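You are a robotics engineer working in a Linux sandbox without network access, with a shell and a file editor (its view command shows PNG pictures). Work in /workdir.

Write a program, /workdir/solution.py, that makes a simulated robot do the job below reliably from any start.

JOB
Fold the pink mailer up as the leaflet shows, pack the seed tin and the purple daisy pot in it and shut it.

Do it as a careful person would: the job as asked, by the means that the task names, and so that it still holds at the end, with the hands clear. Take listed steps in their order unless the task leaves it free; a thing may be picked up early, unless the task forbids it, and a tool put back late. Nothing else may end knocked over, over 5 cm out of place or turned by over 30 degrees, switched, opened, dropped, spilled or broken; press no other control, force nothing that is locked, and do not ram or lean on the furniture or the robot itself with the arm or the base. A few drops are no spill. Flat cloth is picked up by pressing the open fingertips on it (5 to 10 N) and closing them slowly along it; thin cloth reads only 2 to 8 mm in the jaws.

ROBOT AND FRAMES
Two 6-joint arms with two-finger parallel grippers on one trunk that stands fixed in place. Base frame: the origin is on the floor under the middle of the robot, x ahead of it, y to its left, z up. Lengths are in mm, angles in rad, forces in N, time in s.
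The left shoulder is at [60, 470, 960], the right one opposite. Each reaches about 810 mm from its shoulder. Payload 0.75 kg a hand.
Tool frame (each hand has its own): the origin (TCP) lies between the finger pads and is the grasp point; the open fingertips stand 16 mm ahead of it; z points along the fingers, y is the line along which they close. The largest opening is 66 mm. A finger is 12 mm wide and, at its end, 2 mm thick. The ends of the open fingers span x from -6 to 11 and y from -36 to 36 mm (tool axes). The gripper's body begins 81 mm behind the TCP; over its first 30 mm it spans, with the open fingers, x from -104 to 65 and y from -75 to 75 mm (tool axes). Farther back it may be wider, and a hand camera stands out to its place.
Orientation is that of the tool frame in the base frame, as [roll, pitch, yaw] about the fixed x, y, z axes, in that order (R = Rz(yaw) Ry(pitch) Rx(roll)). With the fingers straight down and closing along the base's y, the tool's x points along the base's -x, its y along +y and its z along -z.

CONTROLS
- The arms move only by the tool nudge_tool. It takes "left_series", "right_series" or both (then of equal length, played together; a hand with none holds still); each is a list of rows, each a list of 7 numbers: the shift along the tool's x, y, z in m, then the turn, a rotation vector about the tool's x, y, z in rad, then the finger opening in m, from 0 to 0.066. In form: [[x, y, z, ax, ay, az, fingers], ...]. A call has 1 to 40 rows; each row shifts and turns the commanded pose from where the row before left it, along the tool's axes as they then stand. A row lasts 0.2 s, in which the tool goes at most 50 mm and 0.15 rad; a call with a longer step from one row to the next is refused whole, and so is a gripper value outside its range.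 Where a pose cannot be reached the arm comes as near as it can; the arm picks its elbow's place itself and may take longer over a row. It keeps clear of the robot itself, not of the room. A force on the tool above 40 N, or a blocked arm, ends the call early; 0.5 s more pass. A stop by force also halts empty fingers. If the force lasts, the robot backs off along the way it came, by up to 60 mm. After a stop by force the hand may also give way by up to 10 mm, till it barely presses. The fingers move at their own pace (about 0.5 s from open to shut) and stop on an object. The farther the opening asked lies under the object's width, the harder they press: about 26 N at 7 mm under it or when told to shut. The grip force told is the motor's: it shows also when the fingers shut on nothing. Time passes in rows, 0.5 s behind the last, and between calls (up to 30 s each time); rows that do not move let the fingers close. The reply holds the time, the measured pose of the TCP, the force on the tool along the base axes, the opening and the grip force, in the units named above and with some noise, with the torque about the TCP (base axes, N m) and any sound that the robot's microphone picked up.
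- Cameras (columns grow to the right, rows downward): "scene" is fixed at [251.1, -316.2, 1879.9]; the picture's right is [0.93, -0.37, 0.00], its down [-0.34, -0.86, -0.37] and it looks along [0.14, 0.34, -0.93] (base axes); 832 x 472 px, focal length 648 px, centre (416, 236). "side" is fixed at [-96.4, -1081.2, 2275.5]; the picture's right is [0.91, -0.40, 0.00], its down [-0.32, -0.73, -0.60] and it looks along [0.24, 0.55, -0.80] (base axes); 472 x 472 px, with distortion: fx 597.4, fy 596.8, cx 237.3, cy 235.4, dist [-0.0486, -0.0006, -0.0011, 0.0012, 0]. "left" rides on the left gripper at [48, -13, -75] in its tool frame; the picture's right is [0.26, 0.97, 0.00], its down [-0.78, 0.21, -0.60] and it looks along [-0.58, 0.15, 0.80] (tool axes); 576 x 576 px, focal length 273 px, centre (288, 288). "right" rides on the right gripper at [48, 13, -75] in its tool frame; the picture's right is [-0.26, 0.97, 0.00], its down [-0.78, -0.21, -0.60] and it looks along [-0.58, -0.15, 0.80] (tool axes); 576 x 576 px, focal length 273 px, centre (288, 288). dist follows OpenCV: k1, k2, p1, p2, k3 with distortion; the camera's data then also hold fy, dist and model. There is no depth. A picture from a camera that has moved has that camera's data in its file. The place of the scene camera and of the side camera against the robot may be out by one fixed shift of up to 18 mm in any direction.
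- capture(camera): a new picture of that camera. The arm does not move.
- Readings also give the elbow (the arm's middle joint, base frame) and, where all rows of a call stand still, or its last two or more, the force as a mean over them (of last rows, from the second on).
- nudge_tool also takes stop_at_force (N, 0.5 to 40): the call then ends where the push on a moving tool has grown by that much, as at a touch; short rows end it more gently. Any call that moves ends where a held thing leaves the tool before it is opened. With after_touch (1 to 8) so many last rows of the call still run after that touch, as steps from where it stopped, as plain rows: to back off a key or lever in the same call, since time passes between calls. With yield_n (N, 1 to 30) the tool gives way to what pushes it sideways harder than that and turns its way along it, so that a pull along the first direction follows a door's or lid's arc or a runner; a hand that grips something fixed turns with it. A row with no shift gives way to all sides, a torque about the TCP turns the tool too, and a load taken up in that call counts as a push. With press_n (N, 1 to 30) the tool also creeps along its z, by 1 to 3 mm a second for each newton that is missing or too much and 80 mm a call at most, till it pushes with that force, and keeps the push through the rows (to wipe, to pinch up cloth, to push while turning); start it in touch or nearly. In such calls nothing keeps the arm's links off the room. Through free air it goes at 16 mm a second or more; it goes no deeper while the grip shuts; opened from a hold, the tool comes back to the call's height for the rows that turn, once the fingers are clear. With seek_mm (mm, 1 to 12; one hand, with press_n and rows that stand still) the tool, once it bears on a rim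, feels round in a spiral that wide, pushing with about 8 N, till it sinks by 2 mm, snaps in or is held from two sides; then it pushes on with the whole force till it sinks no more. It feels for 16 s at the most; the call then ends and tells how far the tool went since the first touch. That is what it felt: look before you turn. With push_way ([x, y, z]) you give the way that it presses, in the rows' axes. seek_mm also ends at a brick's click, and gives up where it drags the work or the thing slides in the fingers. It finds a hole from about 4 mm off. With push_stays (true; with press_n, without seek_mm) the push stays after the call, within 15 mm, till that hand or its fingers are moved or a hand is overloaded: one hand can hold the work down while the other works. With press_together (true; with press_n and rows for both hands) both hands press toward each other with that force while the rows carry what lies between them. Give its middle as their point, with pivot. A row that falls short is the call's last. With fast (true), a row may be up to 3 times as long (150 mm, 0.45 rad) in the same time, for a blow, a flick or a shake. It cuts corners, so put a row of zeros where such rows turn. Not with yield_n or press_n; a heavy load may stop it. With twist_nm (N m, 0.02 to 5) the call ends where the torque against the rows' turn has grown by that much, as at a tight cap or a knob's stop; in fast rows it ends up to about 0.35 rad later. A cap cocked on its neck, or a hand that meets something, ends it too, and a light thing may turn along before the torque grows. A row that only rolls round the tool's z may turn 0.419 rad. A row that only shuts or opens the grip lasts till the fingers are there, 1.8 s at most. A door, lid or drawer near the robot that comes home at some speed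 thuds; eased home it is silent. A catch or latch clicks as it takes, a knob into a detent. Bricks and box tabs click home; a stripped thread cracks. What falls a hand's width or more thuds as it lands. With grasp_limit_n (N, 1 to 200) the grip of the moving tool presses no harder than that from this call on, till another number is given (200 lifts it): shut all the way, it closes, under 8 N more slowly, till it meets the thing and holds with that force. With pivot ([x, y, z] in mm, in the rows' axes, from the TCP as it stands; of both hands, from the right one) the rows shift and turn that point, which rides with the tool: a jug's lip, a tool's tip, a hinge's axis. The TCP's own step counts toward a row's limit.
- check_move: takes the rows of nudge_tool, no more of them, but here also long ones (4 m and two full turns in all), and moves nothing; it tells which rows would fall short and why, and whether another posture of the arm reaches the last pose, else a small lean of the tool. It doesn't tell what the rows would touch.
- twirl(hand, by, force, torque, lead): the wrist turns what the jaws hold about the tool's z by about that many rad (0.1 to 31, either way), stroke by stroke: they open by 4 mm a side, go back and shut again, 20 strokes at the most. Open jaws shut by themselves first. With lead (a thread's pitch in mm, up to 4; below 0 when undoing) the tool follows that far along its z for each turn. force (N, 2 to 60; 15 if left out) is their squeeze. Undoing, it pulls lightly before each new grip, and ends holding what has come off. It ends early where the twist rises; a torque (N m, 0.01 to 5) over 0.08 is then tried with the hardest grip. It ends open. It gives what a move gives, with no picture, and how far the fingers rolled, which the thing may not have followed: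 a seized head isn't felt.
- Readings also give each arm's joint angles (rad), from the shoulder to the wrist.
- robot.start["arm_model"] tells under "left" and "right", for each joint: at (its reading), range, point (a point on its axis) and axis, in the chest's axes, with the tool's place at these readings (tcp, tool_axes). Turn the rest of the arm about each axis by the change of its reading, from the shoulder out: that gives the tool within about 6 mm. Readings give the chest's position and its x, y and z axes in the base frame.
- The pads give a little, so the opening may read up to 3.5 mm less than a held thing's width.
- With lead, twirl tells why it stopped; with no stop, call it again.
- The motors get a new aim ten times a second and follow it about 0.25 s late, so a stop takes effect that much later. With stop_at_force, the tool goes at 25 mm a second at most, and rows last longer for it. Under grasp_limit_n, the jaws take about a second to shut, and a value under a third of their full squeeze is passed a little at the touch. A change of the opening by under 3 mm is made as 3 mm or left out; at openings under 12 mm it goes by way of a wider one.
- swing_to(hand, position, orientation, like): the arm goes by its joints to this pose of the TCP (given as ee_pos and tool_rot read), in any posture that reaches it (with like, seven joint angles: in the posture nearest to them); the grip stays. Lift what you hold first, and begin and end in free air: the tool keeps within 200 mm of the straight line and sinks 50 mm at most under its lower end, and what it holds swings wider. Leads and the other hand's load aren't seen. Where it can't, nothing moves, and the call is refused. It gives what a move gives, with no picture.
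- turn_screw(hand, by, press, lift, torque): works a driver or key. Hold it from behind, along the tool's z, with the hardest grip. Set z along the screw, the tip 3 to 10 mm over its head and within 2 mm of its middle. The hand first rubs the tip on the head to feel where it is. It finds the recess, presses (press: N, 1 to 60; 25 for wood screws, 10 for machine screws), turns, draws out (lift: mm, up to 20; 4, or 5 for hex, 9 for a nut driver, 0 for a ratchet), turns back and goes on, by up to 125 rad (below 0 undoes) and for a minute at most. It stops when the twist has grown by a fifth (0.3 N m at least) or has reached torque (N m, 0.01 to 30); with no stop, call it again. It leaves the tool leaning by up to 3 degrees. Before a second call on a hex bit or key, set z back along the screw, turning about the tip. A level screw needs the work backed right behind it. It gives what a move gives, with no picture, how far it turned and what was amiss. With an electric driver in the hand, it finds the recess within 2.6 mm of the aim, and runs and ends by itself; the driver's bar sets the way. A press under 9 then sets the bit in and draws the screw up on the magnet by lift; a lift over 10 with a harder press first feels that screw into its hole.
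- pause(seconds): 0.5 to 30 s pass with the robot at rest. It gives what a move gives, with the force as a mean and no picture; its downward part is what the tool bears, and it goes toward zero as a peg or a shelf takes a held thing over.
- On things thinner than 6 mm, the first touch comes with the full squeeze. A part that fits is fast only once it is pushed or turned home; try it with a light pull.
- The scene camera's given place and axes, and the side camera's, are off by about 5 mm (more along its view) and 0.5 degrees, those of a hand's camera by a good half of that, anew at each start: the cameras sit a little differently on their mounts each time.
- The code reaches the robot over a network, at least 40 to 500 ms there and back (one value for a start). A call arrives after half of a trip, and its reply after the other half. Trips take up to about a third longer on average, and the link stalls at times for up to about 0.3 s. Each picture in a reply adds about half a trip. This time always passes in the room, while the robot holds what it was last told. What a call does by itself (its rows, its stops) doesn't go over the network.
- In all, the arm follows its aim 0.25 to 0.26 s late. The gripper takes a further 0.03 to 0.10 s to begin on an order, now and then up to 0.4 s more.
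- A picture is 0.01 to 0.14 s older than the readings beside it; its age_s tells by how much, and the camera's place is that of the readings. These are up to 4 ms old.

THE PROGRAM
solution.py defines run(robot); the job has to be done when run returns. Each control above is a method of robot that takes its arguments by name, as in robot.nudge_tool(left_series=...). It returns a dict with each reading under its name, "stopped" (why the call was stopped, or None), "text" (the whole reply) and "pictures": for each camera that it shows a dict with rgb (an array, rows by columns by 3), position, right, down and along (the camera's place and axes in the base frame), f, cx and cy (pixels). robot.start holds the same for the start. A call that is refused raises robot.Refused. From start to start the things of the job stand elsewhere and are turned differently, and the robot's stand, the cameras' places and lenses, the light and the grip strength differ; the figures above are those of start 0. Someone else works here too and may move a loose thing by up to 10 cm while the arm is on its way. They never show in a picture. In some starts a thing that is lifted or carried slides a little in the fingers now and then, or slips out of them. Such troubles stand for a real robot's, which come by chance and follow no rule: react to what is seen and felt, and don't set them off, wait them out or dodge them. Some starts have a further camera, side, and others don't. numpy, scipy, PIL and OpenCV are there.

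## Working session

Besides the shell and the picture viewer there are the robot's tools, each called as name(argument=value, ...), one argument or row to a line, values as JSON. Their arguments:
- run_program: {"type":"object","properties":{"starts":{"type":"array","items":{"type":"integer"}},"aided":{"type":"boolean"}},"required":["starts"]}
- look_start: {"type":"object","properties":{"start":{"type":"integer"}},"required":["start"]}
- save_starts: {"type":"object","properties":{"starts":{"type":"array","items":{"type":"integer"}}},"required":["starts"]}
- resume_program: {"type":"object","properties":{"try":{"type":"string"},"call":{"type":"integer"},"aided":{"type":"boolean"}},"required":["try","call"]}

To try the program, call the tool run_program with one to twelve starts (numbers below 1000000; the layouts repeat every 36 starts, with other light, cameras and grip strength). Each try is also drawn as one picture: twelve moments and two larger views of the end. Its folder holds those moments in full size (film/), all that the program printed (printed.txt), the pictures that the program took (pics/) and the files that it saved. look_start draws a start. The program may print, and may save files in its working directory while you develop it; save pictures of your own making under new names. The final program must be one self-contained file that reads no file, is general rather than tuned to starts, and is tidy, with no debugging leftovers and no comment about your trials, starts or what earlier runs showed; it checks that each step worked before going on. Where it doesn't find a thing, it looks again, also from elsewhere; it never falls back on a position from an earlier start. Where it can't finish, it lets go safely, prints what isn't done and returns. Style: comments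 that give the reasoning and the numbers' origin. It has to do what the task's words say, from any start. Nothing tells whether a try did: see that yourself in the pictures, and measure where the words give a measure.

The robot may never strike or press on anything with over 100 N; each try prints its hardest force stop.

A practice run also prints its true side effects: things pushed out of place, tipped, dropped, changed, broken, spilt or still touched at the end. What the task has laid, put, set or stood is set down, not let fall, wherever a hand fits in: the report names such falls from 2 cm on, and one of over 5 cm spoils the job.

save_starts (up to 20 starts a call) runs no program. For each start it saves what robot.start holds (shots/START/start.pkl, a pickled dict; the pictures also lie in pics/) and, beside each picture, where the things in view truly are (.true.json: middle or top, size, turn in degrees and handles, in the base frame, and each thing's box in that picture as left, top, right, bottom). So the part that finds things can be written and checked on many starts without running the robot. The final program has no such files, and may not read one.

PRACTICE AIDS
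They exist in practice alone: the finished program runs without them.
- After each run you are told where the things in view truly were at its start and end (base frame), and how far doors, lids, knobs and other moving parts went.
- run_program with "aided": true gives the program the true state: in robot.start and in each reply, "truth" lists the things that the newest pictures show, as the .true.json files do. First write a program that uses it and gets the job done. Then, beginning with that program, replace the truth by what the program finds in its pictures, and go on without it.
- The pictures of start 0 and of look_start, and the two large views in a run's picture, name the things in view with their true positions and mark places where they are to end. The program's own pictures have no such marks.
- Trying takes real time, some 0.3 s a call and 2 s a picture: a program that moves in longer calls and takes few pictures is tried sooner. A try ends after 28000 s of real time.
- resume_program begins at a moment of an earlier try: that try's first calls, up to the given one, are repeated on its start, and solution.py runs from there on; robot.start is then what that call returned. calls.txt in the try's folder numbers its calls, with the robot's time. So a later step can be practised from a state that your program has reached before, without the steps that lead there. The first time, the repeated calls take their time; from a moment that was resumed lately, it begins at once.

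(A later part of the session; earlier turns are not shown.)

```bash
cd /workdir; cat dev/b_arm.py; cat dev/a_kin.py
```

```text
# ---------------------------------------------------------------- moving the arms

# Points of the hand in tool axes. The fingertips end 16 mm ahead of the TCP and
# their middle is 2.5 mm off its x.
TIP = vec(2.5, 0, 15.5)
OPEN = 66.0
# Joint stiffness in N m/rad, from how far the command must lead to give a push.
STIFFNESS = vec(68, 330, 290, 30, 70, 20)
# The hand as balls (x, y, z, radius) in tool axes: fingers, rail, body and both cameras.
HAND_BALLS = np.array([(2, y, z, r) for s in (-1, 1) for y, z, r in ((34 * s, 10, 7), (40 * s, -12, 15), (44 * s, -45, 26), (56 * s, -82, 26))]
                      + [(2, 0, 10, 7), (2, 0, -15, 18), (0, 0, -50, 30), (0, 0, -110, 48), (0, 0, -180, 48),
                         (42, 0, -82, 26), (-62, 0, -108, 32), (-103, 0, -108, 32)], float)
PLATFORM = (175.0, 840.0)       # the robot's own platform lies behind this x and below this z


def arm_balls(hand, q):
    """Hand and forearm as balls in the base frame."""
    p, R, points, _ = chain(hand, q)
    return np.vstack([np.c_[HAND_BALLS[:, :3] @ R.T + p, HAND_BALLS[:, 3]],
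                      np.c_[np.linspace(points[3], points[2], 6), np.full(6, 45)]])


class Trouble(Exception):
    """A step did not go as it should."""


def pad_tip(y, width=OPEN):
    """The inner edge of the fingertip on the tool's +y (1) or -y (-1) side."""
    return TIP + vec(0, y * width / 2, 0)


class Goal:
    """Where a point of the hand is to be. What is left out stays as it was."""

    def __init__(self, point=None, axes=None, tip=None, width=None, push=None):
        self.point, self.axes, self.tip, self.width, self.push = point, axes, tip, width, push


def joint_lag(hand, q):
    """Middle and half width (rad) of the band by which each joint trails its command:
    gravity droops the shoulder and elbow, and friction grows with their load."""
    p, R, points, axes = chain(hand, q)
    weights = (((points[1] + points[2]) / 2, 7.8, 1), ((points[2] + points[3]) / 2, 6.9, 2),
               (points[3] + 90 * R[:, 2], 9.8, 5))
    load = np.zeros(6)
    for place, newtons, last in weights:
        arms = place - points[:last + 1]
        load[:last + 1] += newtons / 1000 * (arms[:, 0] * axes[:last + 1, 1] - arms[:, 1] * axes[:last + 1, 0])
    middle = -load * vec(0, 2.7, 2.0, 9, 9, 0)
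    half = vec(2.4, 2.0, 2.0, 3.5, 4.0, 3.0) + abs(load) * vec(0, 1.7, 1.7, 0, 0, 0)
    return middle / 1000, half / 1000


class Arm:
    """One arm: what it reads, what it was told, and where it is meant to be."""

    def __init__(self, hand, reading):
        self.hand = hand
        self.offset = np.zeros(6)       # true joint angles less their readings
        self.trim = np.zeros((2, 6))    # lag beyond the model, going down and going up
        self.tip = TIP
        self.read(reading)
        self.width = float(np.clip(self.opening, 0, OPEN))
        self.start_from(self.measured)

    def read(self, reading):
        h = self.hand
        p = np.array(reading[h + '_ee_pos'], float)
        R = Rotation.from_euler('xyz', reading[h + '_tool_rot']).as_matrix()
        q = np.delete(np.array(reading[h + '_joint angles'], float), 2)
        for _ in range(2):              # the pose reading is steadier than the joint readings
            at, axes_now, points, axes = chain(h, q)
            J = np.hstack([np.cross(axes, at - points) / 200, axes])
            q = q + np.linalg.solve(J @ J.T + 1e-3 * np.eye(6), J @ np.r_[(p - at) / 200, turn_of(R @ axes_now.T)])
        self.measured, self.q = (p, R), q
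        self.opening = reading[h + '_width']
        self.force = np.array(reading[h + '_contact_force'], float)

    def start_from(self, commanded):
        self.commanded = commanded
        self.q_told = nearest_posture(self.hand, *commanded, self.q)
        self.aim = self.q + self.offset
        self.way = np.zeros(6)
        self.push = np.zeros(3)

    def pose(self):
        return forward(self.hand, self.q + self.offset)

    def command_for(self, q, width, push):
        """The pose to command so that the true joints come to q, pushing with this force."""
        self.way = np.clip(self.way + (q - self.aim) / 0.0007, -1, 1)
        middle, half = joint_lag(self.hand, q)
        p, R, points, axes = chain(self.hand, q)
        torque = np.cross(axes, p + R @ self.tip - points) @ push / 1000
        up = (self.way + 1) / 2
        self.q_told = (q - self.offset + middle + half * self.way + torque / STIFFNESS
                       + up * self.trim[1] + (1 - up) * self.trim[0])
        if not in_range(self.q_told):
            raise Trouble(f'the {self.hand} arm cannot take that pose {q}')
        self.aim, self.width, self.push = q, width, push
        return (*forward(self.hand, self.q_told), width)

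    def learn(self, q_before):
        """After a move through free air, a joint that moved shows its real lag."""
        middle, half = joint_lag(self.hand, self.q)
        for j in range(6):
            if abs(self.way[j]) == 1 and (self.q[j] - q_before[j]) * self.way[j] > 0.001:
                side = int(self.way[j] > 0)
                extra = self.q_told[j] - self.q[j] - middle[j] - half[j] * self.way[j]
                self.trim[side, j] += 0.6 * (np.clip(extra, -0.012, 0.012) - self.trim[side, j])


class Arms:
    """Moves both hands in the mailer's frame: origin under the middle of its floor,
    u toward the lid, v to the left, z up from the table."""

    def __init__(self, robot):
        self.robot = robot
        self.arm = {h: Arm(h, robot.start) for h in SIDE}
        self.axes, self.origin = np.eye(3), vec(0, 0, TABLE)
        self.text = ''
        self.obstacles = lambda: np.zeros((0, 4))

    def take(self, reply):
        for arm in self.arm.values():
            arm.read(reply)
        self.text = reply['text']
        return reply

    def to_base(self, p, R):
        return self.origin + self.axes @ p, self.axes @ R

    def from_base(self, p, R):
        return self.axes.T @ (p - self.origin), self.axes.T @ R

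    def pose(self, hand):
        return self.from_base(*self.arm[hand].pose())

    def aim(self, hand):
        return self.from_base(*forward(hand, self.arm[hand].aim))

    def tip(self, hand):
        p, R = self.pose(hand)
        return p + R @ self.arm[hand].tip

    def miss(self, hand):
        """How far the working point of the hand is from where it is meant to be."""
        p, R = self.aim(hand)
        return self.tip(hand) - p - R @ self.arm[hand].tip

    def swing(self, hand, p, R):
        """An absolute move in the base frame, after which the commanded pose is known exactly."""
        self.take(self.robot.swing_to(hand=hand, position=[float(x) for x in p],
                                      orientation=[float(x) for x in Rotation.from_matrix(R).as_euler('xyz')]))
        self.arm[hand].start_from((p, R))

    def stations(self, hand, goals):
        """TCP, axes, opening and push at the start and at each goal."""
        arm = self.arm[hand]
        out = [(*self.aim(hand), arm.width, self.axes.T @ arm.push)]
        for g in goals:
            p, R, width, push = out[-1]
            point = p + R @ (arm.tip if g.tip is None else g.tip) if g.point is None else vec(*g.point)
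            arm.tip = arm.tip if g.tip is None else g.tip
            R = R if g.axes is None else g.axes
            out.append((point - R @ arm.tip, R, width if g.width is None else g.width,
                        push if g.push is None else vec(*g.push)))
        return out

    def move(self, goals, step=25.0, free=False, rest=0, **options):
        """Straight lines through the goals of one or both hands, `step` mm a row."""
        goals = {h: g if isinstance(g, list) else [g] for h, g in goals.items()}
        count = max(map(len, goals.values()))
        ways = {h: self.stations(h, g + [Goal()] * (count - len(g))) for h, g in goals.items()}
        tracks = {h: [] for h in ways}
        for i in range(count):
            n = 1
            for way in ways.values():
                (p0, R0, _, f0), (p1, R1, _, f1) = way[i:i + 2]
                n = max(n, np.linalg.norm(p1 - p0) / step, np.linalg.norm(turn_of(R0.T @ R1)) / 0.1,
                        np.linalg.norm(f1 - f0) / 5)
            n = int(np.ceil(n - 1e-6))
            for h, way in ways.items():
                (p0, R0, w0, f0), (p1, R1, w1, f1) = way[i:i + 2]
                for t in np.arange(1, n + 1) / n:
                    near = tracks[h][-1][0] if tracks[h] else self.arm[h].aim
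                    q = nearest_posture(h, *self.to_base(p0 + t * (p1 - p0), R0 @ turn(t * turn_of(R0.T @ R1))), near)
                    if q is None or not in_range(q - self.arm[h].offset, 0.015):
                        raise Trouble(f'the {h} arm cannot reach {p1} {q}')
                    tracks[h].append((q, w0 + t * (w1 - w0), self.axes @ (f0 + t * (f1 - f0))))
        return self.play(tracks, free, rest, **options)

    def posture_for(self, hand, goals):
        """Of the wrist's two postures for the first goal, the one from which all the goals
        are reached clear of the end stops; if both are, the nearer one."""
        arm, tip = self.arm[hand], self.arm[hand].tip
        poses = [self.to_base(p, R) for p, R, _, _ in self.stations(hand, goals)[1:]]
        arm.tip = tip
        options = []
        for first in postures(hand, *poses[0]):
            q, room = first, 0.25
            for pose in poses:
                q = nearest_posture(hand, *pose, q)
                if q is None:
                    raise Trouble(f'the {hand} arm cannot reach {pose[0]}')
                room = min(room, (q - arm.offset - JOINT_RANGE[:, 0]).min(), (JOINT_RANGE[:, 1] - q + arm.offset).min())
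            if room > 0.03:
                options.append((abs(first - arm.aim).sum() - 40 * room, first))
        if not options:
            raise Trouble(f'the {hand} arm cannot reach {poses[0][0]}')
        return min(options, key=lambda o: o[0])[1]

    def route(self, hand, end):
        """A clear way to these joint angles. The wrist goes in straight lines while its own
        joints turn evenly, which passes their straight posture without a whirl. Where the
        direct way is blocked, the wrist first draws back and comes in from a like place."""
        arm, s = self.arm[hand], SIDE[hand]
        other, things = arm_balls(OTHER[hand], self.arm[OTHER[hand]].aim), self.obstacles()

        def gaps(q):
            balls = arm_balls(hand, q)
            X, radius = balls[:, :3], balls[:, 3]
            return vec((X[:, 2] - TABLE - radius).min(),
                       (np.maximum(X[:, 0] - PLATFORM[0], X[:, 2] - PLATFORM[1]) - radius).min(),
                       *[(cdist(X, o[:, :3]) - o[:, 3] - radius[:, None]).min() for o in (other, things)])

        wanted = np.minimum(vec(20, 10, 25, 20), np.minimum(gaps(arm.aim), gaps(end)) - 2)

        def leg(a, b):
            count = int(max(np.linalg.norm(b[:3] - a[:3]) / 25, abs(b[3:] - a[3:]).max() / 0.13)) + 1
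            track = []
            for k in range(1, count + 1):
                at = a + (b - a) * k / count
                q = reach_to(hand, at[:3])
                if q is None or not in_range(np.r_[q, at[3:]] - arm.offset, 0.02) or (gaps(np.r_[q, at[3:]]) < wanted).any():
                    return None
                track.append(np.r_[q, at[3:]])
            return track

        first, last = (np.r_[chain(hand, q)[2][3], q[3:]] for q in (arm.aim, end))
        detours = [vec(x, s * y, z, 0, 0, 0) for x, y, z in (
            (0, 0, 0), (0, 0, 60), (0, 70, 30), (-60, 0, 60), (0, 0, 130), (-40, 90, 100), (-110, 30, 120),
            (0, 170, 60), (-40, 30, 220), (-90, 200, 180))]
        outs = [(first + d, leg(first, first + d)) for d in detours]
        ins = [(last + d, leg(last + d, last)) for d in detours]
        pairs = [(a, b) for a in outs for b in ins if a[1] and b[1]]
        for (a, out), (b, back) in sorted(pairs, key=lambda p: len(p[0][1]) + len(p[1][1]) + np.linalg.norm((p[0][0] - p[1][0])[:3]) / 25):
            across = leg(a, b)
            if across:
                return out + across + back
        raise Trouble(f'no clear way for the {hand} arm')

    def travel(self, hand, goal, then=()):
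        """Through free air to a goal, arriving in a posture that suits the goals after it."""
        track = self.route(hand, self.posture_for(hand, [goal, *then]))
        width = self.stations(hand, [goal])[1][2]
        return self.play({hand: [(q, width, np.zeros(3)) for q in track]}, True)

    def play(self, tracks, free=False, rest=0, **options):
        """Sends the tracks as rows. A call also ends where a panel slips from between the
        jaws, which is harmless here: both arms then go on from where they stand."""
        before = {h: self.arm[h].q for h in tracks}
        todo = [{h: self.arm[h].command_for(*s) for h, s in zip(tracks, stations)} for stations in zip(*tracks.values())]
        todo += todo[-1:] * rest
        slips = 0
        while todo:
            series, done = self.rows_for(todo)
            reply = self.take(self.robot.nudge_tool(**series, **options))
            if not reply['stopped'] and 'approached as far' not in reply['text']:
                todo = todo[done[-1] + 1:]
            elif 'left the tool' in (reply['stopped'] or '') and slips < 6:
                slips += 1
                row = re.search(r'row (\d+)', reply['stopped'])
                held = {h: (*arm.commanded, arm.width) for h, arm in self.arm.items()}
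                todo = [{**held, **stage} for stage in todo[done[int(row[1]) - 1 if row else -1]:]]
                for arm in self.arm.values():
                    arm.commanded = arm.measured
            else:
                for arm in self.arm.values():
                    arm.start_from(arm.measured)
                raise Trouble('a move ended early: ' + (reply['stopped'] or reply['text']))
        for h in tracks if free is True else free or ():
            self.arm[h].learn(before[h])
        return reply

    def rows_for(self, stages):
        """The rows of one call, and the stage that each belongs to. A call has at most 40
        rows, and none may shift the tool by over 50 mm or turn it by over 0.15 rad."""
        series, done = {h + '_series': [] for h in stages[0]}, []
        for i, stage in enumerate(stages):
            steps = {}
            for h, (p, R, width) in stage.items():
                p0, R0 = self.arm[h].commanded
                steps[h] = (R0.T @ (p - p0) / 1000, turn_of(R0.T @ R), float(width) / 1000)
            n = int(max(max(np.linalg.norm(d) / 0.048, np.linalg.norm(a) / 0.145) for d, a, _ in steps.values())) + 1
            if len(done) + n > 40:
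                break
            done += [i] * n
            for h, (d, a, width) in steps.items():
                series[h + '_series'] += [[*(d @ turn(a * k / n) / n).tolist(), *(a / n).tolist(), width] for k in range(n)]
                self.arm[h].commanded = stage[h][:2]
        return series, done

    def settle(self, *hands, within=0.8):
        """Takes out what is left of the lag; only for hands in free air."""
        for _ in range(3):
            off = [h for h in hands if np.linalg.norm(self.miss(h)) > within]
            if not off:
                break
            for h in off:
                arm = self.arm[h]
                error = arm.aim - arm.q - arm.offset
                arm.way = np.where(abs(error) > 0.0008, np.sign(error), arm.way)
            self.move({h: Goal() for h in off}, free=True)
import re

import cv2
import numpy as np
from scipy.spatial.distance import cdist
from scipy.spatial.transform import Rotation

SIDE = {'left': 1, 'right': -1}
OTHER = {'left': 'right', 'right': 'left'}
TABLE = 740.0


def vec(*v):
    return np.array(v, float)


def unit(v):
    return np.asarray(v, float) / np.linalg.norm(v)


def turn(v):
    """Rotation matrix of a rotation vector."""
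    return cv2.Rodrigues(np.asarray(v, float))[0]


def turn_of(R):
    return Rotation.from_matrix(R).as_rotvec()


def yawed(a):
    return turn((0, 0, a))


def pointing(azimuth, dip, roll=0.0):
    """Tool axes for fingers that point along a compass direction, `dip` degrees
    below level. At roll 0 the jaws close level and the hand camera is underneath."""
    return yawed(np.radians(azimuth)) @ turn((0, np.radians(90 + dip), 0)) @ yawed(np.radians(roll))


UPPER_ARM, FOREARM, HAND = vec(60, 0, 300), 300.0, 200.0
JOINT_RANGE = np.array([[-3.054, 3.054], [-1.815, 1.221], [0.035, 3.106],
                        [-3.054, 3.054], [-1.832, 2.199], [-3.054, 3.054]])
WRIST_TO_TOOL = np.array([[0, 0, 1], [0, 1, 0], [-1, 0, 0.]])


def shoulder(hand):
    return vec(60, 470 * SIDE[hand], 960)


def chain(hand, q):
    """TCP, tool axes, and a point on and the direction of each joint's axis."""
    s = SIDE[hand]
    R1 = yawed(-s * q[0])
    R2 = R1 @ turn((0, q[1], 0))
    R3 = R2 @ turn((0, q[2] - np.pi / 2, 0))
    R4 = R3 @ turn((-s * q[3], 0, 0))
    R5 = R4 @ turn((0, q[4], 0))
    R = R5 @ turn((-s * q[5], 0, 0)) @ WRIST_TO_TOOL
    base = shoulder(hand)
    elbow = base + R2 @ UPPER_ARM
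    wrist = elbow + FOREARM * R3[:, 0]
    points = np.array([base, base, elbow, wrist, wrist, wrist])
    axes = np.array([-s * R1[:, 2], R2[:, 1], R3[:, 1], -s * R4[:, 0], R5[:, 1], -s * R[:, 2]])
    return wrist + HAND * R[:, 2], R, points, axes


def forward(hand, q):
    return chain(hand, q)[:2]


def reach_to(hand, wrist):
    """The first three joints for this place of the wrist; None if it is too far."""
    d = wrist - shoulder(hand)
    far, upper = np.linalg.norm(d), np.linalg.norm(UPPER_ARM)
    if far > upper + FOREARM - 0.01:
        return None
    bend = np.arctan2(UPPER_ARM[0], UPPER_ARM[2])
    return vec(-SIDE[hand] * np.arctan2(d[1], d[0]),
               np.pi / 2 - np.arctan2(d[2], np.hypot(d[0], d[1])) - bend
               - np.arccos((upper ** 2 + far ** 2 - FOREARM ** 2) / (2 * upper * far)),
               np.pi + bend - np.arccos((upper ** 2 + FOREARM ** 2 - far ** 2) / (2 * upper * FOREARM)))


def postures(hand, p, R):
    """Both wrist postures that put the TCP at this pose; none if it is too far."""
    s, q = SIDE[hand], reach_to(hand, p - HAND * R[:, 2])
    if q is None:
        return []
    M = (yawed(-s * q[0]) @ turn((0, q[1] + q[2] - np.pi / 2, 0))).T @ R @ WRIST_TO_TOOL.T
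    a, b, c = np.arctan2(M[1, 0], -M[2, 0]), np.arccos(np.clip(M[0, 0], -1, 1)), np.arctan2(M[0, 1], M[0, 2])
    return [vec(*q, wrap(-s * (a + k)), b * sign, wrap(-s * (c + k))) for k, sign in ((0, 1), (np.pi, -1))]


def wrap(a):
    return (a + np.pi) % (2 * np.pi) - np.pi


def nearest_posture(hand, p, R, near):
    """The posture for this pose that the arm comes to from `near` without a jump."""
    options = [near + wrap(q - near) for q in postures(hand, p, R)]
    return min(options, key=lambda q: abs(q - near).sum()) if options else None


def in_range(q, margin=0.0):
    return bool((q > JOINT_RANGE[:, 0] + margin).all() and (q < JOINT_RANGE[:, 1] - margin).all())
```

```bash
cd /workdir; cat dev/c_steps.py; cat dev/z_dev.py
```

```text
HEEL = vec(6.5, 0, 16)
def arc(deg,r,off=0):
    a=np.radians(deg); return r*np.cos(a)+off*np.sin(a), r*np.sin(a)-off*np.cos(a)
def mp(h,az,dip,roll=0): return pointing(az*SIDE[h],dip,roll*SIDE[h])
def mv(h,u,v,z): return vec(u,v*SIDE[h],z)
def hold(A,h,point,R,force=16,width=OPEN,tip=HEEL,z=2.5,up=25):
    P=vec(*point,z); A.travel(h,Goal(P+(0,0,up),R,tip,width),[Goal(P)]); A.move({h:Goal(P+(0,0,7))},free=True)
    A.move({h:[Goal(P+(0,0,2.5)),Goal(push=(0,0,-force))]},step=3)
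def let_go(A,h,up=30):
    p,R=A.aim(h); A.move({h:[Goal(push=(0,0,0)),Goal(p+R@A.arm[h].tip+(0,0,up))]},free=True)
def wing_goal(th,la,om,beta=15,w=None,at=(178,110),push=None):
    ang={'back':th,'lid':la,'left wing':om}; Q,t=panel_poses(ang)['left wing']
    return Goal(Q@vec(*at,0)+t,Q@pointing(-90-beta,0,-90),vec(2.5,0,0),w,push)
def P1(th): return wing_goal(th,np.interp(th,[30,90],[0,-3]),np.interp(th,[0,90,130],[38,10,-2]))
def P2(th,F=0,w=None): return wing_goal(th,np.interp(th,[44,90,160],[0,-7,-10]),np.interp(th,[44,90,130],[25,10,-3]),32,w,(185,110),(0,0,-F))
L,Rr='left','right'
def to_box(A,x,y,z=740): return A.from_base(vec(x,y,z),np.eye(3))[0]
def friction_lift(S,A,h,edge,out,R,goals):
    """edge: point on the table at the card's edge; out: unit vector away from the card"""
    A.travel(h,Goal(edge+9*out+(0,0,45),R,pad_tip(SIDE[h]),OPEN),[Goal(edge)]+goals); A.move({h:Goal(edge+9*out+(0,0,6))},free=True); A.settle(h)
    A.move({h:[Goal(edge+6*out),Goal(push=(0,0,-10))]},step=3); S.show('table',[h]); z=vec(0,0,A.tip(h)[2])
    A.move({h:[Goal(edge+6*out+z,push=(0,0,-6)),Goal(edge+z,push=-11*out+(0,0,-6))]},step=3); S.show('edge',[h])
def park(S,A):
    R=A.axes.T@pointing(40,85,90); c=to_box(A,*S.things['seed tin']['centre'][:2]); d=to_box(A,530,-190)
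    A.travel(Rr,Goal(c+(0,0,60),R,TIP,OPEN)); A.move({Rr:Goal(c+(0,0,5))},free=True); A.move({Rr:Goal(width=40)},rest=3)
    A.move({Rr:[Goal(c+(0,0,40)),Goal(d+(0,0,40)),Goal(d+(0,0,4))]}); A.move({Rr:Goal(width=OPEN)},rest=2); A.move({Rr:Goal(d+(0,0,70))}); S.show('parked',[Rr])
def drag(S,A):
    R=mp(L,-90,88,-90); hold(A,L,(0,0),R,14,tip=TIP); S.show('on',[L]); A.move({L:Goal((-20,-20,5))},step=6); S.show('dragged',[L]); let_go(A,L); S.show('free',[L]); S.sync()
def wing(S,A):
    hold(A,Rr,(170,-40),pointing(70,48,0)); S.sync()
    def W(a,r=56.5,F=8):
        v,z=arc(a,r); fv,fz=arc(a,-F); return Goal((182,72+v,z),push=(0,fv,fz))
    G=[W(a) for a in (3,6,12,18,26,34,42,50,58,66,74)]+[W(74,F=0),Goal((182,135,45))]
    friction_lift(S,A,L,vec(182,128.5,0),vec(0,1,0),pointing(-90,80,-90),G); A.move({L:G}); S.show('off',[L]); let_go(A,Rr)
def back1(S,A):
    hold(A,Rr,(-15,-30),pointing(70,48,0)); S.sync(); g=wing_goal(0,0,38,w=40)
    A.travel(L,Goal(g.point-55*g.axes[:,2],g.axes,g.tip,40),[P1(a) for a in range(0,91,10)]+[P2(a) for a in range(90,166,15)]); A.move({L:g},free=True); A.move({L:Goal(width=0)},rest=3)
    A.move({L:[P1(a) for a in list(range(5,91,5))+[80,70,60,50,44]]}); S.show('back44',[L]); let_go(A,Rr,45)
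    p,R=A.aim(L); d=to_box(A,400,45); A.move({L:Goal(p+R@A.arm[L].tip+(d[0],d[1],1))},step=8); A.move({L:Goal(width=30)},rest=2); S.capture(camera='scene'); S.show('carried',[L]); S.sync()
def side_hold(S,A,h,u=-10,F=26): hold(A,h,(u,142*SIDE[h]),mp(h,-90,38,0),F); S.sync()
def back2(S,A):
    side_hold(S,A,Rr); A.move({L:P2(44)},free=True); A.move({L:Goal(width=0)},rest=3); S.show('regrip',[L])
    for a0 in (44,84,124):
        A.move({L:[P2(a,np.interp(a,[44,70],[0,4])) for a in np.linspace(a0,a0+40,9)[1:]]}); S.show(f'back{a0+40}',[L])
    A.move({L:[P2(th,np.interp(th,[80,148],[0,4])) for th in range(160,89,-5)]+[wing_goal(84,0,10,32,None,(185,110),(0,0,0))]})
    A.move({L:Goal(width=40)},rest=2); p,R=A.aim(L); A.move({L:Goal(p-50*R[:,2])}); S.capture(camera='scene'); S.show('off',[L]); S.sync()
def front(S,A):
    v=-50
    def W(a,r=64.2,F=8,off=0,w=None):
        u,z=arc(a,r,off); fu,fz=arc(a,-F); return Goal((-54-u,v,z),push=(-fu,0,fz),width=w)
    G=[W(a) for a in (3,6,12,18,26,34,42,50,58)]
    friction_lift(S,A,L,vec(-118.2,v,0),vec(-1,0,0),pointing(0,80,-90),G); A.move({L:G}); S.show('58',[L])
    A.move({L:[W(66,60,4,2),W(74,55,0,2),W(82,50,0,2),W(90,48,0,2)]}); S.show('90',[L])
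    for a0 in(90,126): A.move({L:[W(a,48,0,2,35) for a in range(a0+9,a0+37,9)]}); S.show(f'{a0+36}',[L])
    A.move({L:[W(a,48,0,2) for a in range(150,69,-10)]+[Goal((-85,v,90))]}); S.capture(camera='scene'); S.show('done',[L]); S.sync()
def ears(S,A,h):
    for wall,su,az in(('back',1,(-125,-60)),('front',-1,(-55,-115))):
        nm=f'{h} {wall} ear'; base=dict(S.ang)
        def E(a,off=5.5,s=38): return Goal(on_panel(nm,{**base,nm:a},su*76,(80+s)*SIDE[h],-off),mp(h,np.interp(a,[0,160],az),40,0),TIP,0)
        G=[E(a) for a in range(0,166,15)]; g=E(0,14,75)
        A.travel(h,g,G); A.move({h:[E(0,14),*G[:7]]}); S.show(wall+'90',[h]); A.move({h:G[7:]}); S.show(wall+'165',[h])
        A.move({h:G[-2:3:-1]+[E(45,10,70)]}); S.show('off',[h])
    S.sync()
def chain_point(h,o,t,r,off=0,panel='inner'):
    return on_panel(f'{h} {panel}',{h+' outer':o,h+' top':t/2,h+' inner':t/2},SIDE_U,((155.1 if panel=='inner' else 83.4)+r)*SIDE[h],-off)
SIDE_U=-14
def curl(S,A,h):
    def W(o,t,r=63.8,F=8,off=0,w=None):
        p=chain_point(h,o,t,r,off)-(0,0,1.4*(off==0)); return Goal(p,push=F*unit(chain_point(h,o,t,0)-chain_point(h,o,t,60)),width=w)
    G=[W(0,a) for a in (3,6,12,18,26,34,42,50,58)]
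    friction_lift(S,A,h,mv(h,SIDE_U,218.9,0),mv(h,0,1,0),mp(h,-90,80,-90),G); A.move({h:G}); S.show('58',[h])
    A.move({h:[W(5,64,60,4,2),W(12,68,55,0,2),W(20,72,50,0,2),W(35,80,50,0,2),W(45,90,50,0,2)]}); S.show('45/90',[h])
    A.move({h:[W(42,105,50,0,2),W(35,120,50,0,2),W(32,128,50,0,2)]}); S.show('32/128',[h])
    A.move({h:[W(42,105,50,0,2),W(35,80,50,0,2),W(20,55,50,0,2),W(15,40,60,0,10)]}); S.show('off',[h]); S.sync()
def steps(S,A,*todo):
    for name,f,*a in todo:
        print('--',name)
        try: f(S,A,*a); S.keep(name)
        except Trouble as e: S.show('TROUBLE '+([l for l in str(e).split('\n') if 'reach' in l or 'stopped' in l]+[str(e)])[0][:200]); return
def swap(S,A,h,u=-10): let_go(A,OTHER[h],45); side_hold(S,A,h,u)

def axes_of(z,y):
    """tool axes: fingers along z, closing along y, hand camera (x) as low as can be"""
    z=unit(z); y=unit(y-z*(y@z)); return np.column_stack([np.cross(y,z),y,z])
def floor_hold(S,A,h,v=-35,F=24,u=-8,w=OPEN):
    R=pointing(180,98,0); P=vec(u,v,2.5)
    A.travel(h,Goal(P+(-12,0,85),R,TIP,w),[Goal(P)]); A.move({h:Goal(P+(0,0,8))},free=True)
    A.move({h:[Goal(P+(0,0,2.5)),Goal(push=(0,0,-F))]},step=3); S.sync()
def back2(S,A):
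    side_hold(S,A,Rr); A.move({L:P2(44)},free=True); A.move({L:Goal(width=0)},rest=3)
    A.move({L:[P2(a,np.interp(a,[44,70,128],[0,4,6])) for a in np.linspace(44,130,18)[1:]]}); S.show('130',[L]); expect(S,back=128)
    let_go(A,Rr); S.show('unheld',[L]); S.sync()
    def B(th,off=4,F=0,r=50): return Goal(on_panel('back',{'back':th},54+r,-55,-off),pointing(125,45,-60),TIP,0,(0,0,-F))
    th=S.ang['back']; A.travel(Rr,B(th,35),[B(th),B(170)]); A.move({Rr:B(th,4,3)},step=6); S.show('touch',[Rr])
    A.move({L:[P2(a,F) for a,F in((136,5),(143,3),(150,2))],Rr:[B(a,4,F) for a,F in((138,6),(146,8),(154,10))]},step=6); S.show('both')
    A.move({L:Goal(width=30,push=(0,0,0))},rest=2); p,R=A.aim(L); A.move({L:Goal(p-50*R[:,2])}); S.show('Loff',[Rr]); expect(S,back=152)
    hold(A,L,(-10,145),mp(L,-90,38,0),22)
    for a in(162,170): A.move({Rr:B(a,4,12)},step=6); S.show(f'{a}',[Rr])
    A.move({Rr:[B(a,4,(a-100)/10) for a in range(160,99,-10)]}); S.show('100',[Rr])
    A.move({Rr:[B(90),Goal(B(90).point+(20,-20,15))]}); S.show('off',[Rr]); expect(S,back=88); let_go(A,L); S.sync()
def front1(S,A):
    v=-20; floor_hold(S,A,Rr,-35,18,u=5)
    def W(a,r=64.2,F=8,off=0,w=None):
        u,z=arc(a,r,off); fu,fz=arc(a,-F); return Goal((-54-u,v,z),push=(-fu,0,fz),width=w)
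def pinch_over(S,A,h,panel,at,s,tilt,last=170):
    """at: place along the crease (flat coordinates of a point on it)"""
    S.watch=[panel,PANELS[panel][0]]; base={**S.ang,panel:0}; Q,t=panel_poses(base)[panel]; c=Q@vec(*at,0)+t; n=Q[:,2]; axis=Q@vec(*PANELS[panel][2],0); d=np.cross(n,axis)
    up=axis*np.sign(axis[2]); z=-d*np.cos(np.radians(tilt))-up*np.sin(np.radians(tilt)); R=axes_of(z,n); y=1
    if R[2,0]>0: R=axes_of(z,-n); y=-1
    def P(a,r,off=2.4): a=np.radians(a); return c+r*(np.cos(a)*d+np.sin(a)*n)+off*(np.sin(a)*d-np.cos(a)*n)
    def G(a,r,off=2.4):
        p=P(a,r,off); w=float(np.clip((p-c)@n+1.4+np.interp(a,[110,135],[6,0]),0,OPEN)) if a>=90 else s+10
        return Goal(p,R,pad_tip(y,w),w)
    a0=S.ang[panel]; sweep=[G(a,s+2) for a in np.linspace(a0,90,4)]
    g=G(a0,s+2,14); A.travel(h,Goal(g.point-35*z,R,g.tip,g.width),sweep); A.move({h:g},free=True)
    A.move({h:sweep}); S.show('90',[h])
    A.move({h:[G(a,s+2) for a in(105,120)]}); S.show('120',[h]); A.move({h:[G(a,s+2) for a in(132,144,154)]}); S.show('154',[h])
    A.move({h:Goal(width=0,tip=TIP)},rest=2); S.show('shut',[h])
    A.move({h:[G(a,s+2) for a in(150,135,120,100,90)]+[G(90,s+2,25)]}); S.show('off',[h])
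    A.move({h:Goal(A.tip(h)-35*z)}); expect(S,**{panel:93})
def ears(S,A,h):
    for wall,su in(('back',1),('front',-1)):
        pinch_over(S,A,h,f'{h} {wall} ear',(su*(54+27),79.85*SIDE[h]),20,30); S.sync()


import pickle, builtins, os, sys
np.set_printoptions(precision=1, suppress=True, linewidth=200)
_out = open('out.txt', 'w')
def print(*a, **k): builtins.print(*a, file=_out, flush=True)
NAMES = {'front wall': 'front', 'back wall': 'back', 'lid': 'lid', 'tuck flap': 'tuck'}
for _s in SIDE:
    NAMES.update({_s + ' outer wall': _s + ' outer', _s + ' wall top': _s + ' top', _s + ' inner wall': _s + ' inner',
                  _s + ' front ear': _s + ' front ear', _s + ' back ear': _s + ' back ear', _s + ' lid wing': _s + ' wing'})
def short(k): return ''.join(w[0] for w in k.split()).upper() if ' ' in k else k
class Spy:
    """wraps the robot: counts calls, keeps the truth and a trace"""
    def __init__(s, robot):
        s.watch = []; s.robot = robot; s.start = robot.start; s.Refused = robot.Refused; s.n = 0; s.ang = dict.fromkeys(NAMES.values(),0.0); s.things = {}; s.trace = []; s.arms = None; s.note(robot.start); s.last = robot.start
    def sync(s):
        P={'front wall':(-54,0),'back wall':(54,0),'left outer wall':(0,83.4),'right outer wall':(0,-83.4)}; a=[];b=[]
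        for t in s.fresh:
            k=t['name'].replace('pink mailer ','')
            if k=='pink mailer': a.append((0,0)); b.append(t['centre'][:2]); yaw=t['yaw']+90
            if k in P: a.append(P[k]); b.append(t['pivot'][:2])
        if not a: return
        a=np.array(a,float); b=np.array(b); da=a-a.mean(0); db=b-b.mean(0)
        ang=np.arctan2((da[:,0]*db[:,1]-da[:,1]*db[:,0]).sum(),(da*db).sum()) if len(a)>2 else np.radians(yaw)
        A=s.arms; A.axes=yawed(ang); A.origin=vec(*(b.mean(0)-A.axes[:2,:2]@a.mean(0)),740)
    def note(s, r):
        if 'truth' in r: s.fresh = r['truth']
        for t in r.get('truth') or []:
            k = t['name'].replace('pink mailer ', ''); s.things[k] = t
            if k in NAMES: s.ang[NAMES[k]] = t['now']
        seen = {NAMES[t['name'][12:]]: t for t in r.get('truth') or [] if t['name'][12:] in NAMES}; s.stale = [k for k in s.ang if k not in seen]
        def elev(a, b, axis):
            d = vec(*b) - vec(*a); axis = unit(axis); out = np.cross(vec(0, 0, 1), axis); return np.degrees(np.arctan2(d[2], d @ out)) % 360
        for wall, kids in (('back', ('lid', 'left back ear', 'right back ear')), ('front', ('left front ear', 'right front ear')), ('left outer', ('left top',)), ('right outer', ('right top',))):
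            for k in kids:
                if wall in s.stale and k in seen and s.arms:
                    m = s.things['pink mailer']; Rb = yawed(np.radians(m['yaw'] + 90)); X = Rb.T @ (vec(*seen[k]['pivot']) - vec(*m['centre']))
                    out = np.cross(vec(0, 0, 1), vec(*PANELS[wall][2], 0)); a = np.degrees(np.arctan2(X[2], (X - vec(*PANELS[wall][1], 0)) @ out))
                    if 'ear' in k:
                        ax = Rb.T @ vec(*seen[k]['axis']); ax = ax * np.sign(ax[2] if abs(ax[2]) > .1 else (ax @ out) * (X - vec(*PANELS[wall][1], 0)) @ out); a = np.degrees(np.arctan2(ax[2], ax @ out))
                    s.ang[wall] = a; s.stale.remove(wall)
    def __getattr__(s, name):
        def f(**k):
            r = getattr(s.robot, name)(**k); s.n += 1; s.note(r)
            if 'left_ee_pos' in r: s.last = r
            for l in r.get('text', '').split('\n'):
                if any(w in l for w in ('short', 'sound', 'heard', 'click', 'left the tool')): print('   >>', s.n, l[:200])
            return r
        return f
    def box(s):
        m = s.things.get('pink mailer')
        return m and (vec(*m['centre']), m['yaw'] + 90, m['tilt'])
    def show(s, tag='', hands=SIDE):
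        A = s.arms; o = f'{s.n} {tag}'
        for h in hands:
            a = A.arm[h]; o += f" |{h[0]} {A.tip(h)} e{A.miss(h)} F{np.round(A.axes.T @ a.force).astype(int)}" + (f' w{a.opening}' if .5 < a.opening < 65 else '')
        b = s.box(); ang = {k: round(v) for k, v in s.ang.items()}
        if b: o += f' box{np.round(A.axes.T @ (b[0] - A.origin)).astype(int)} {b[1] - np.degrees(np.arctan2(A.axes[1,0], A.axes[0,0])):.0f} {b[2]}'
        old = s.trace[-1]['ang'] if s.trace else {}
        print(o, *[f'{short(k)}={v}' for k, v in ang.items() if v != round(old.get(k, 0))], *[short(k)+'?' for k in s.watch if k in s.stale])
        s.trace.append(dict(n=s.n, tag=tag, ang=dict(s.ang), box=b, frame=(A.axes, A.origin), hands={h: (*A.pose(h), A.arm[h].opening) for h in SIDE}, q={h: A.arm[h].aim for h in SIDE}))
        pickle.dump(s.trace, open('trace.pkl', 'wb'))
    def keep(s, name):
        A = s.arms; print('CHECKPOINT', name, s.n)
        pickle.dump(dict(n=s.n, arm={h: a.__dict__ for h, a in A.arm.items()}, axes=A.axes, origin=A.origin, ang=s.ang), open(name + '.pkl', 'wb'))
def begin(robot, resume=None):
    S = Spy(robot); A = S.arms = Arms(S)
    def obstacles():
        X=np.vstack([COARSE[n]@Q.T+t for n,(Q,t) in panel_poses(S.ang).items()]); X=X[X[:,2]>8]@A.axes.T+A.origin
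        return np.vstack([np.c_[X,np.full(len(X),6.)],[[*S.things[k]['centre'],30] for k in('seed tin','purple daisy pot') if k in S.things]+[[550,450,740,110]]])
    A.obstacles=obstacles
    if resume:
        d = pickle.load(open('/workdir/runs/' + resume + '.pkl', 'rb')); S.n = d['n']; A.axes, A.origin = d['axes'], d['origin']; S.ang.update({k: d['ang'][k] for k in S.stale})
        for h in SIDE: A.arm[h].__dict__.update(d['arm'][h])
    else:
        A.arm['left'].offset = np.radians([-.49, .08, -.13, 1.01, .26, -4.69]); A.arm['right'].offset = np.radians([.88, 1.06, -1.21, -3.41, 1.22, -.21])
        for h, s in SIDE.items(): A.swing(h, vec(320, 220 * s, 950), pointing(-60 * s, 85))
        c0, a = pickle.load(open('/workdir/tmp/poses.pkl', 'rb'))[21]; A.axes, A.origin = yawed(a), vec(*c0, 740)
    return S, A
def expect(S,**k):
    if type(S.robot).__name__=='Fake': S.ang.update({a.replace('_',' '):b for a,b in k.items()})
```

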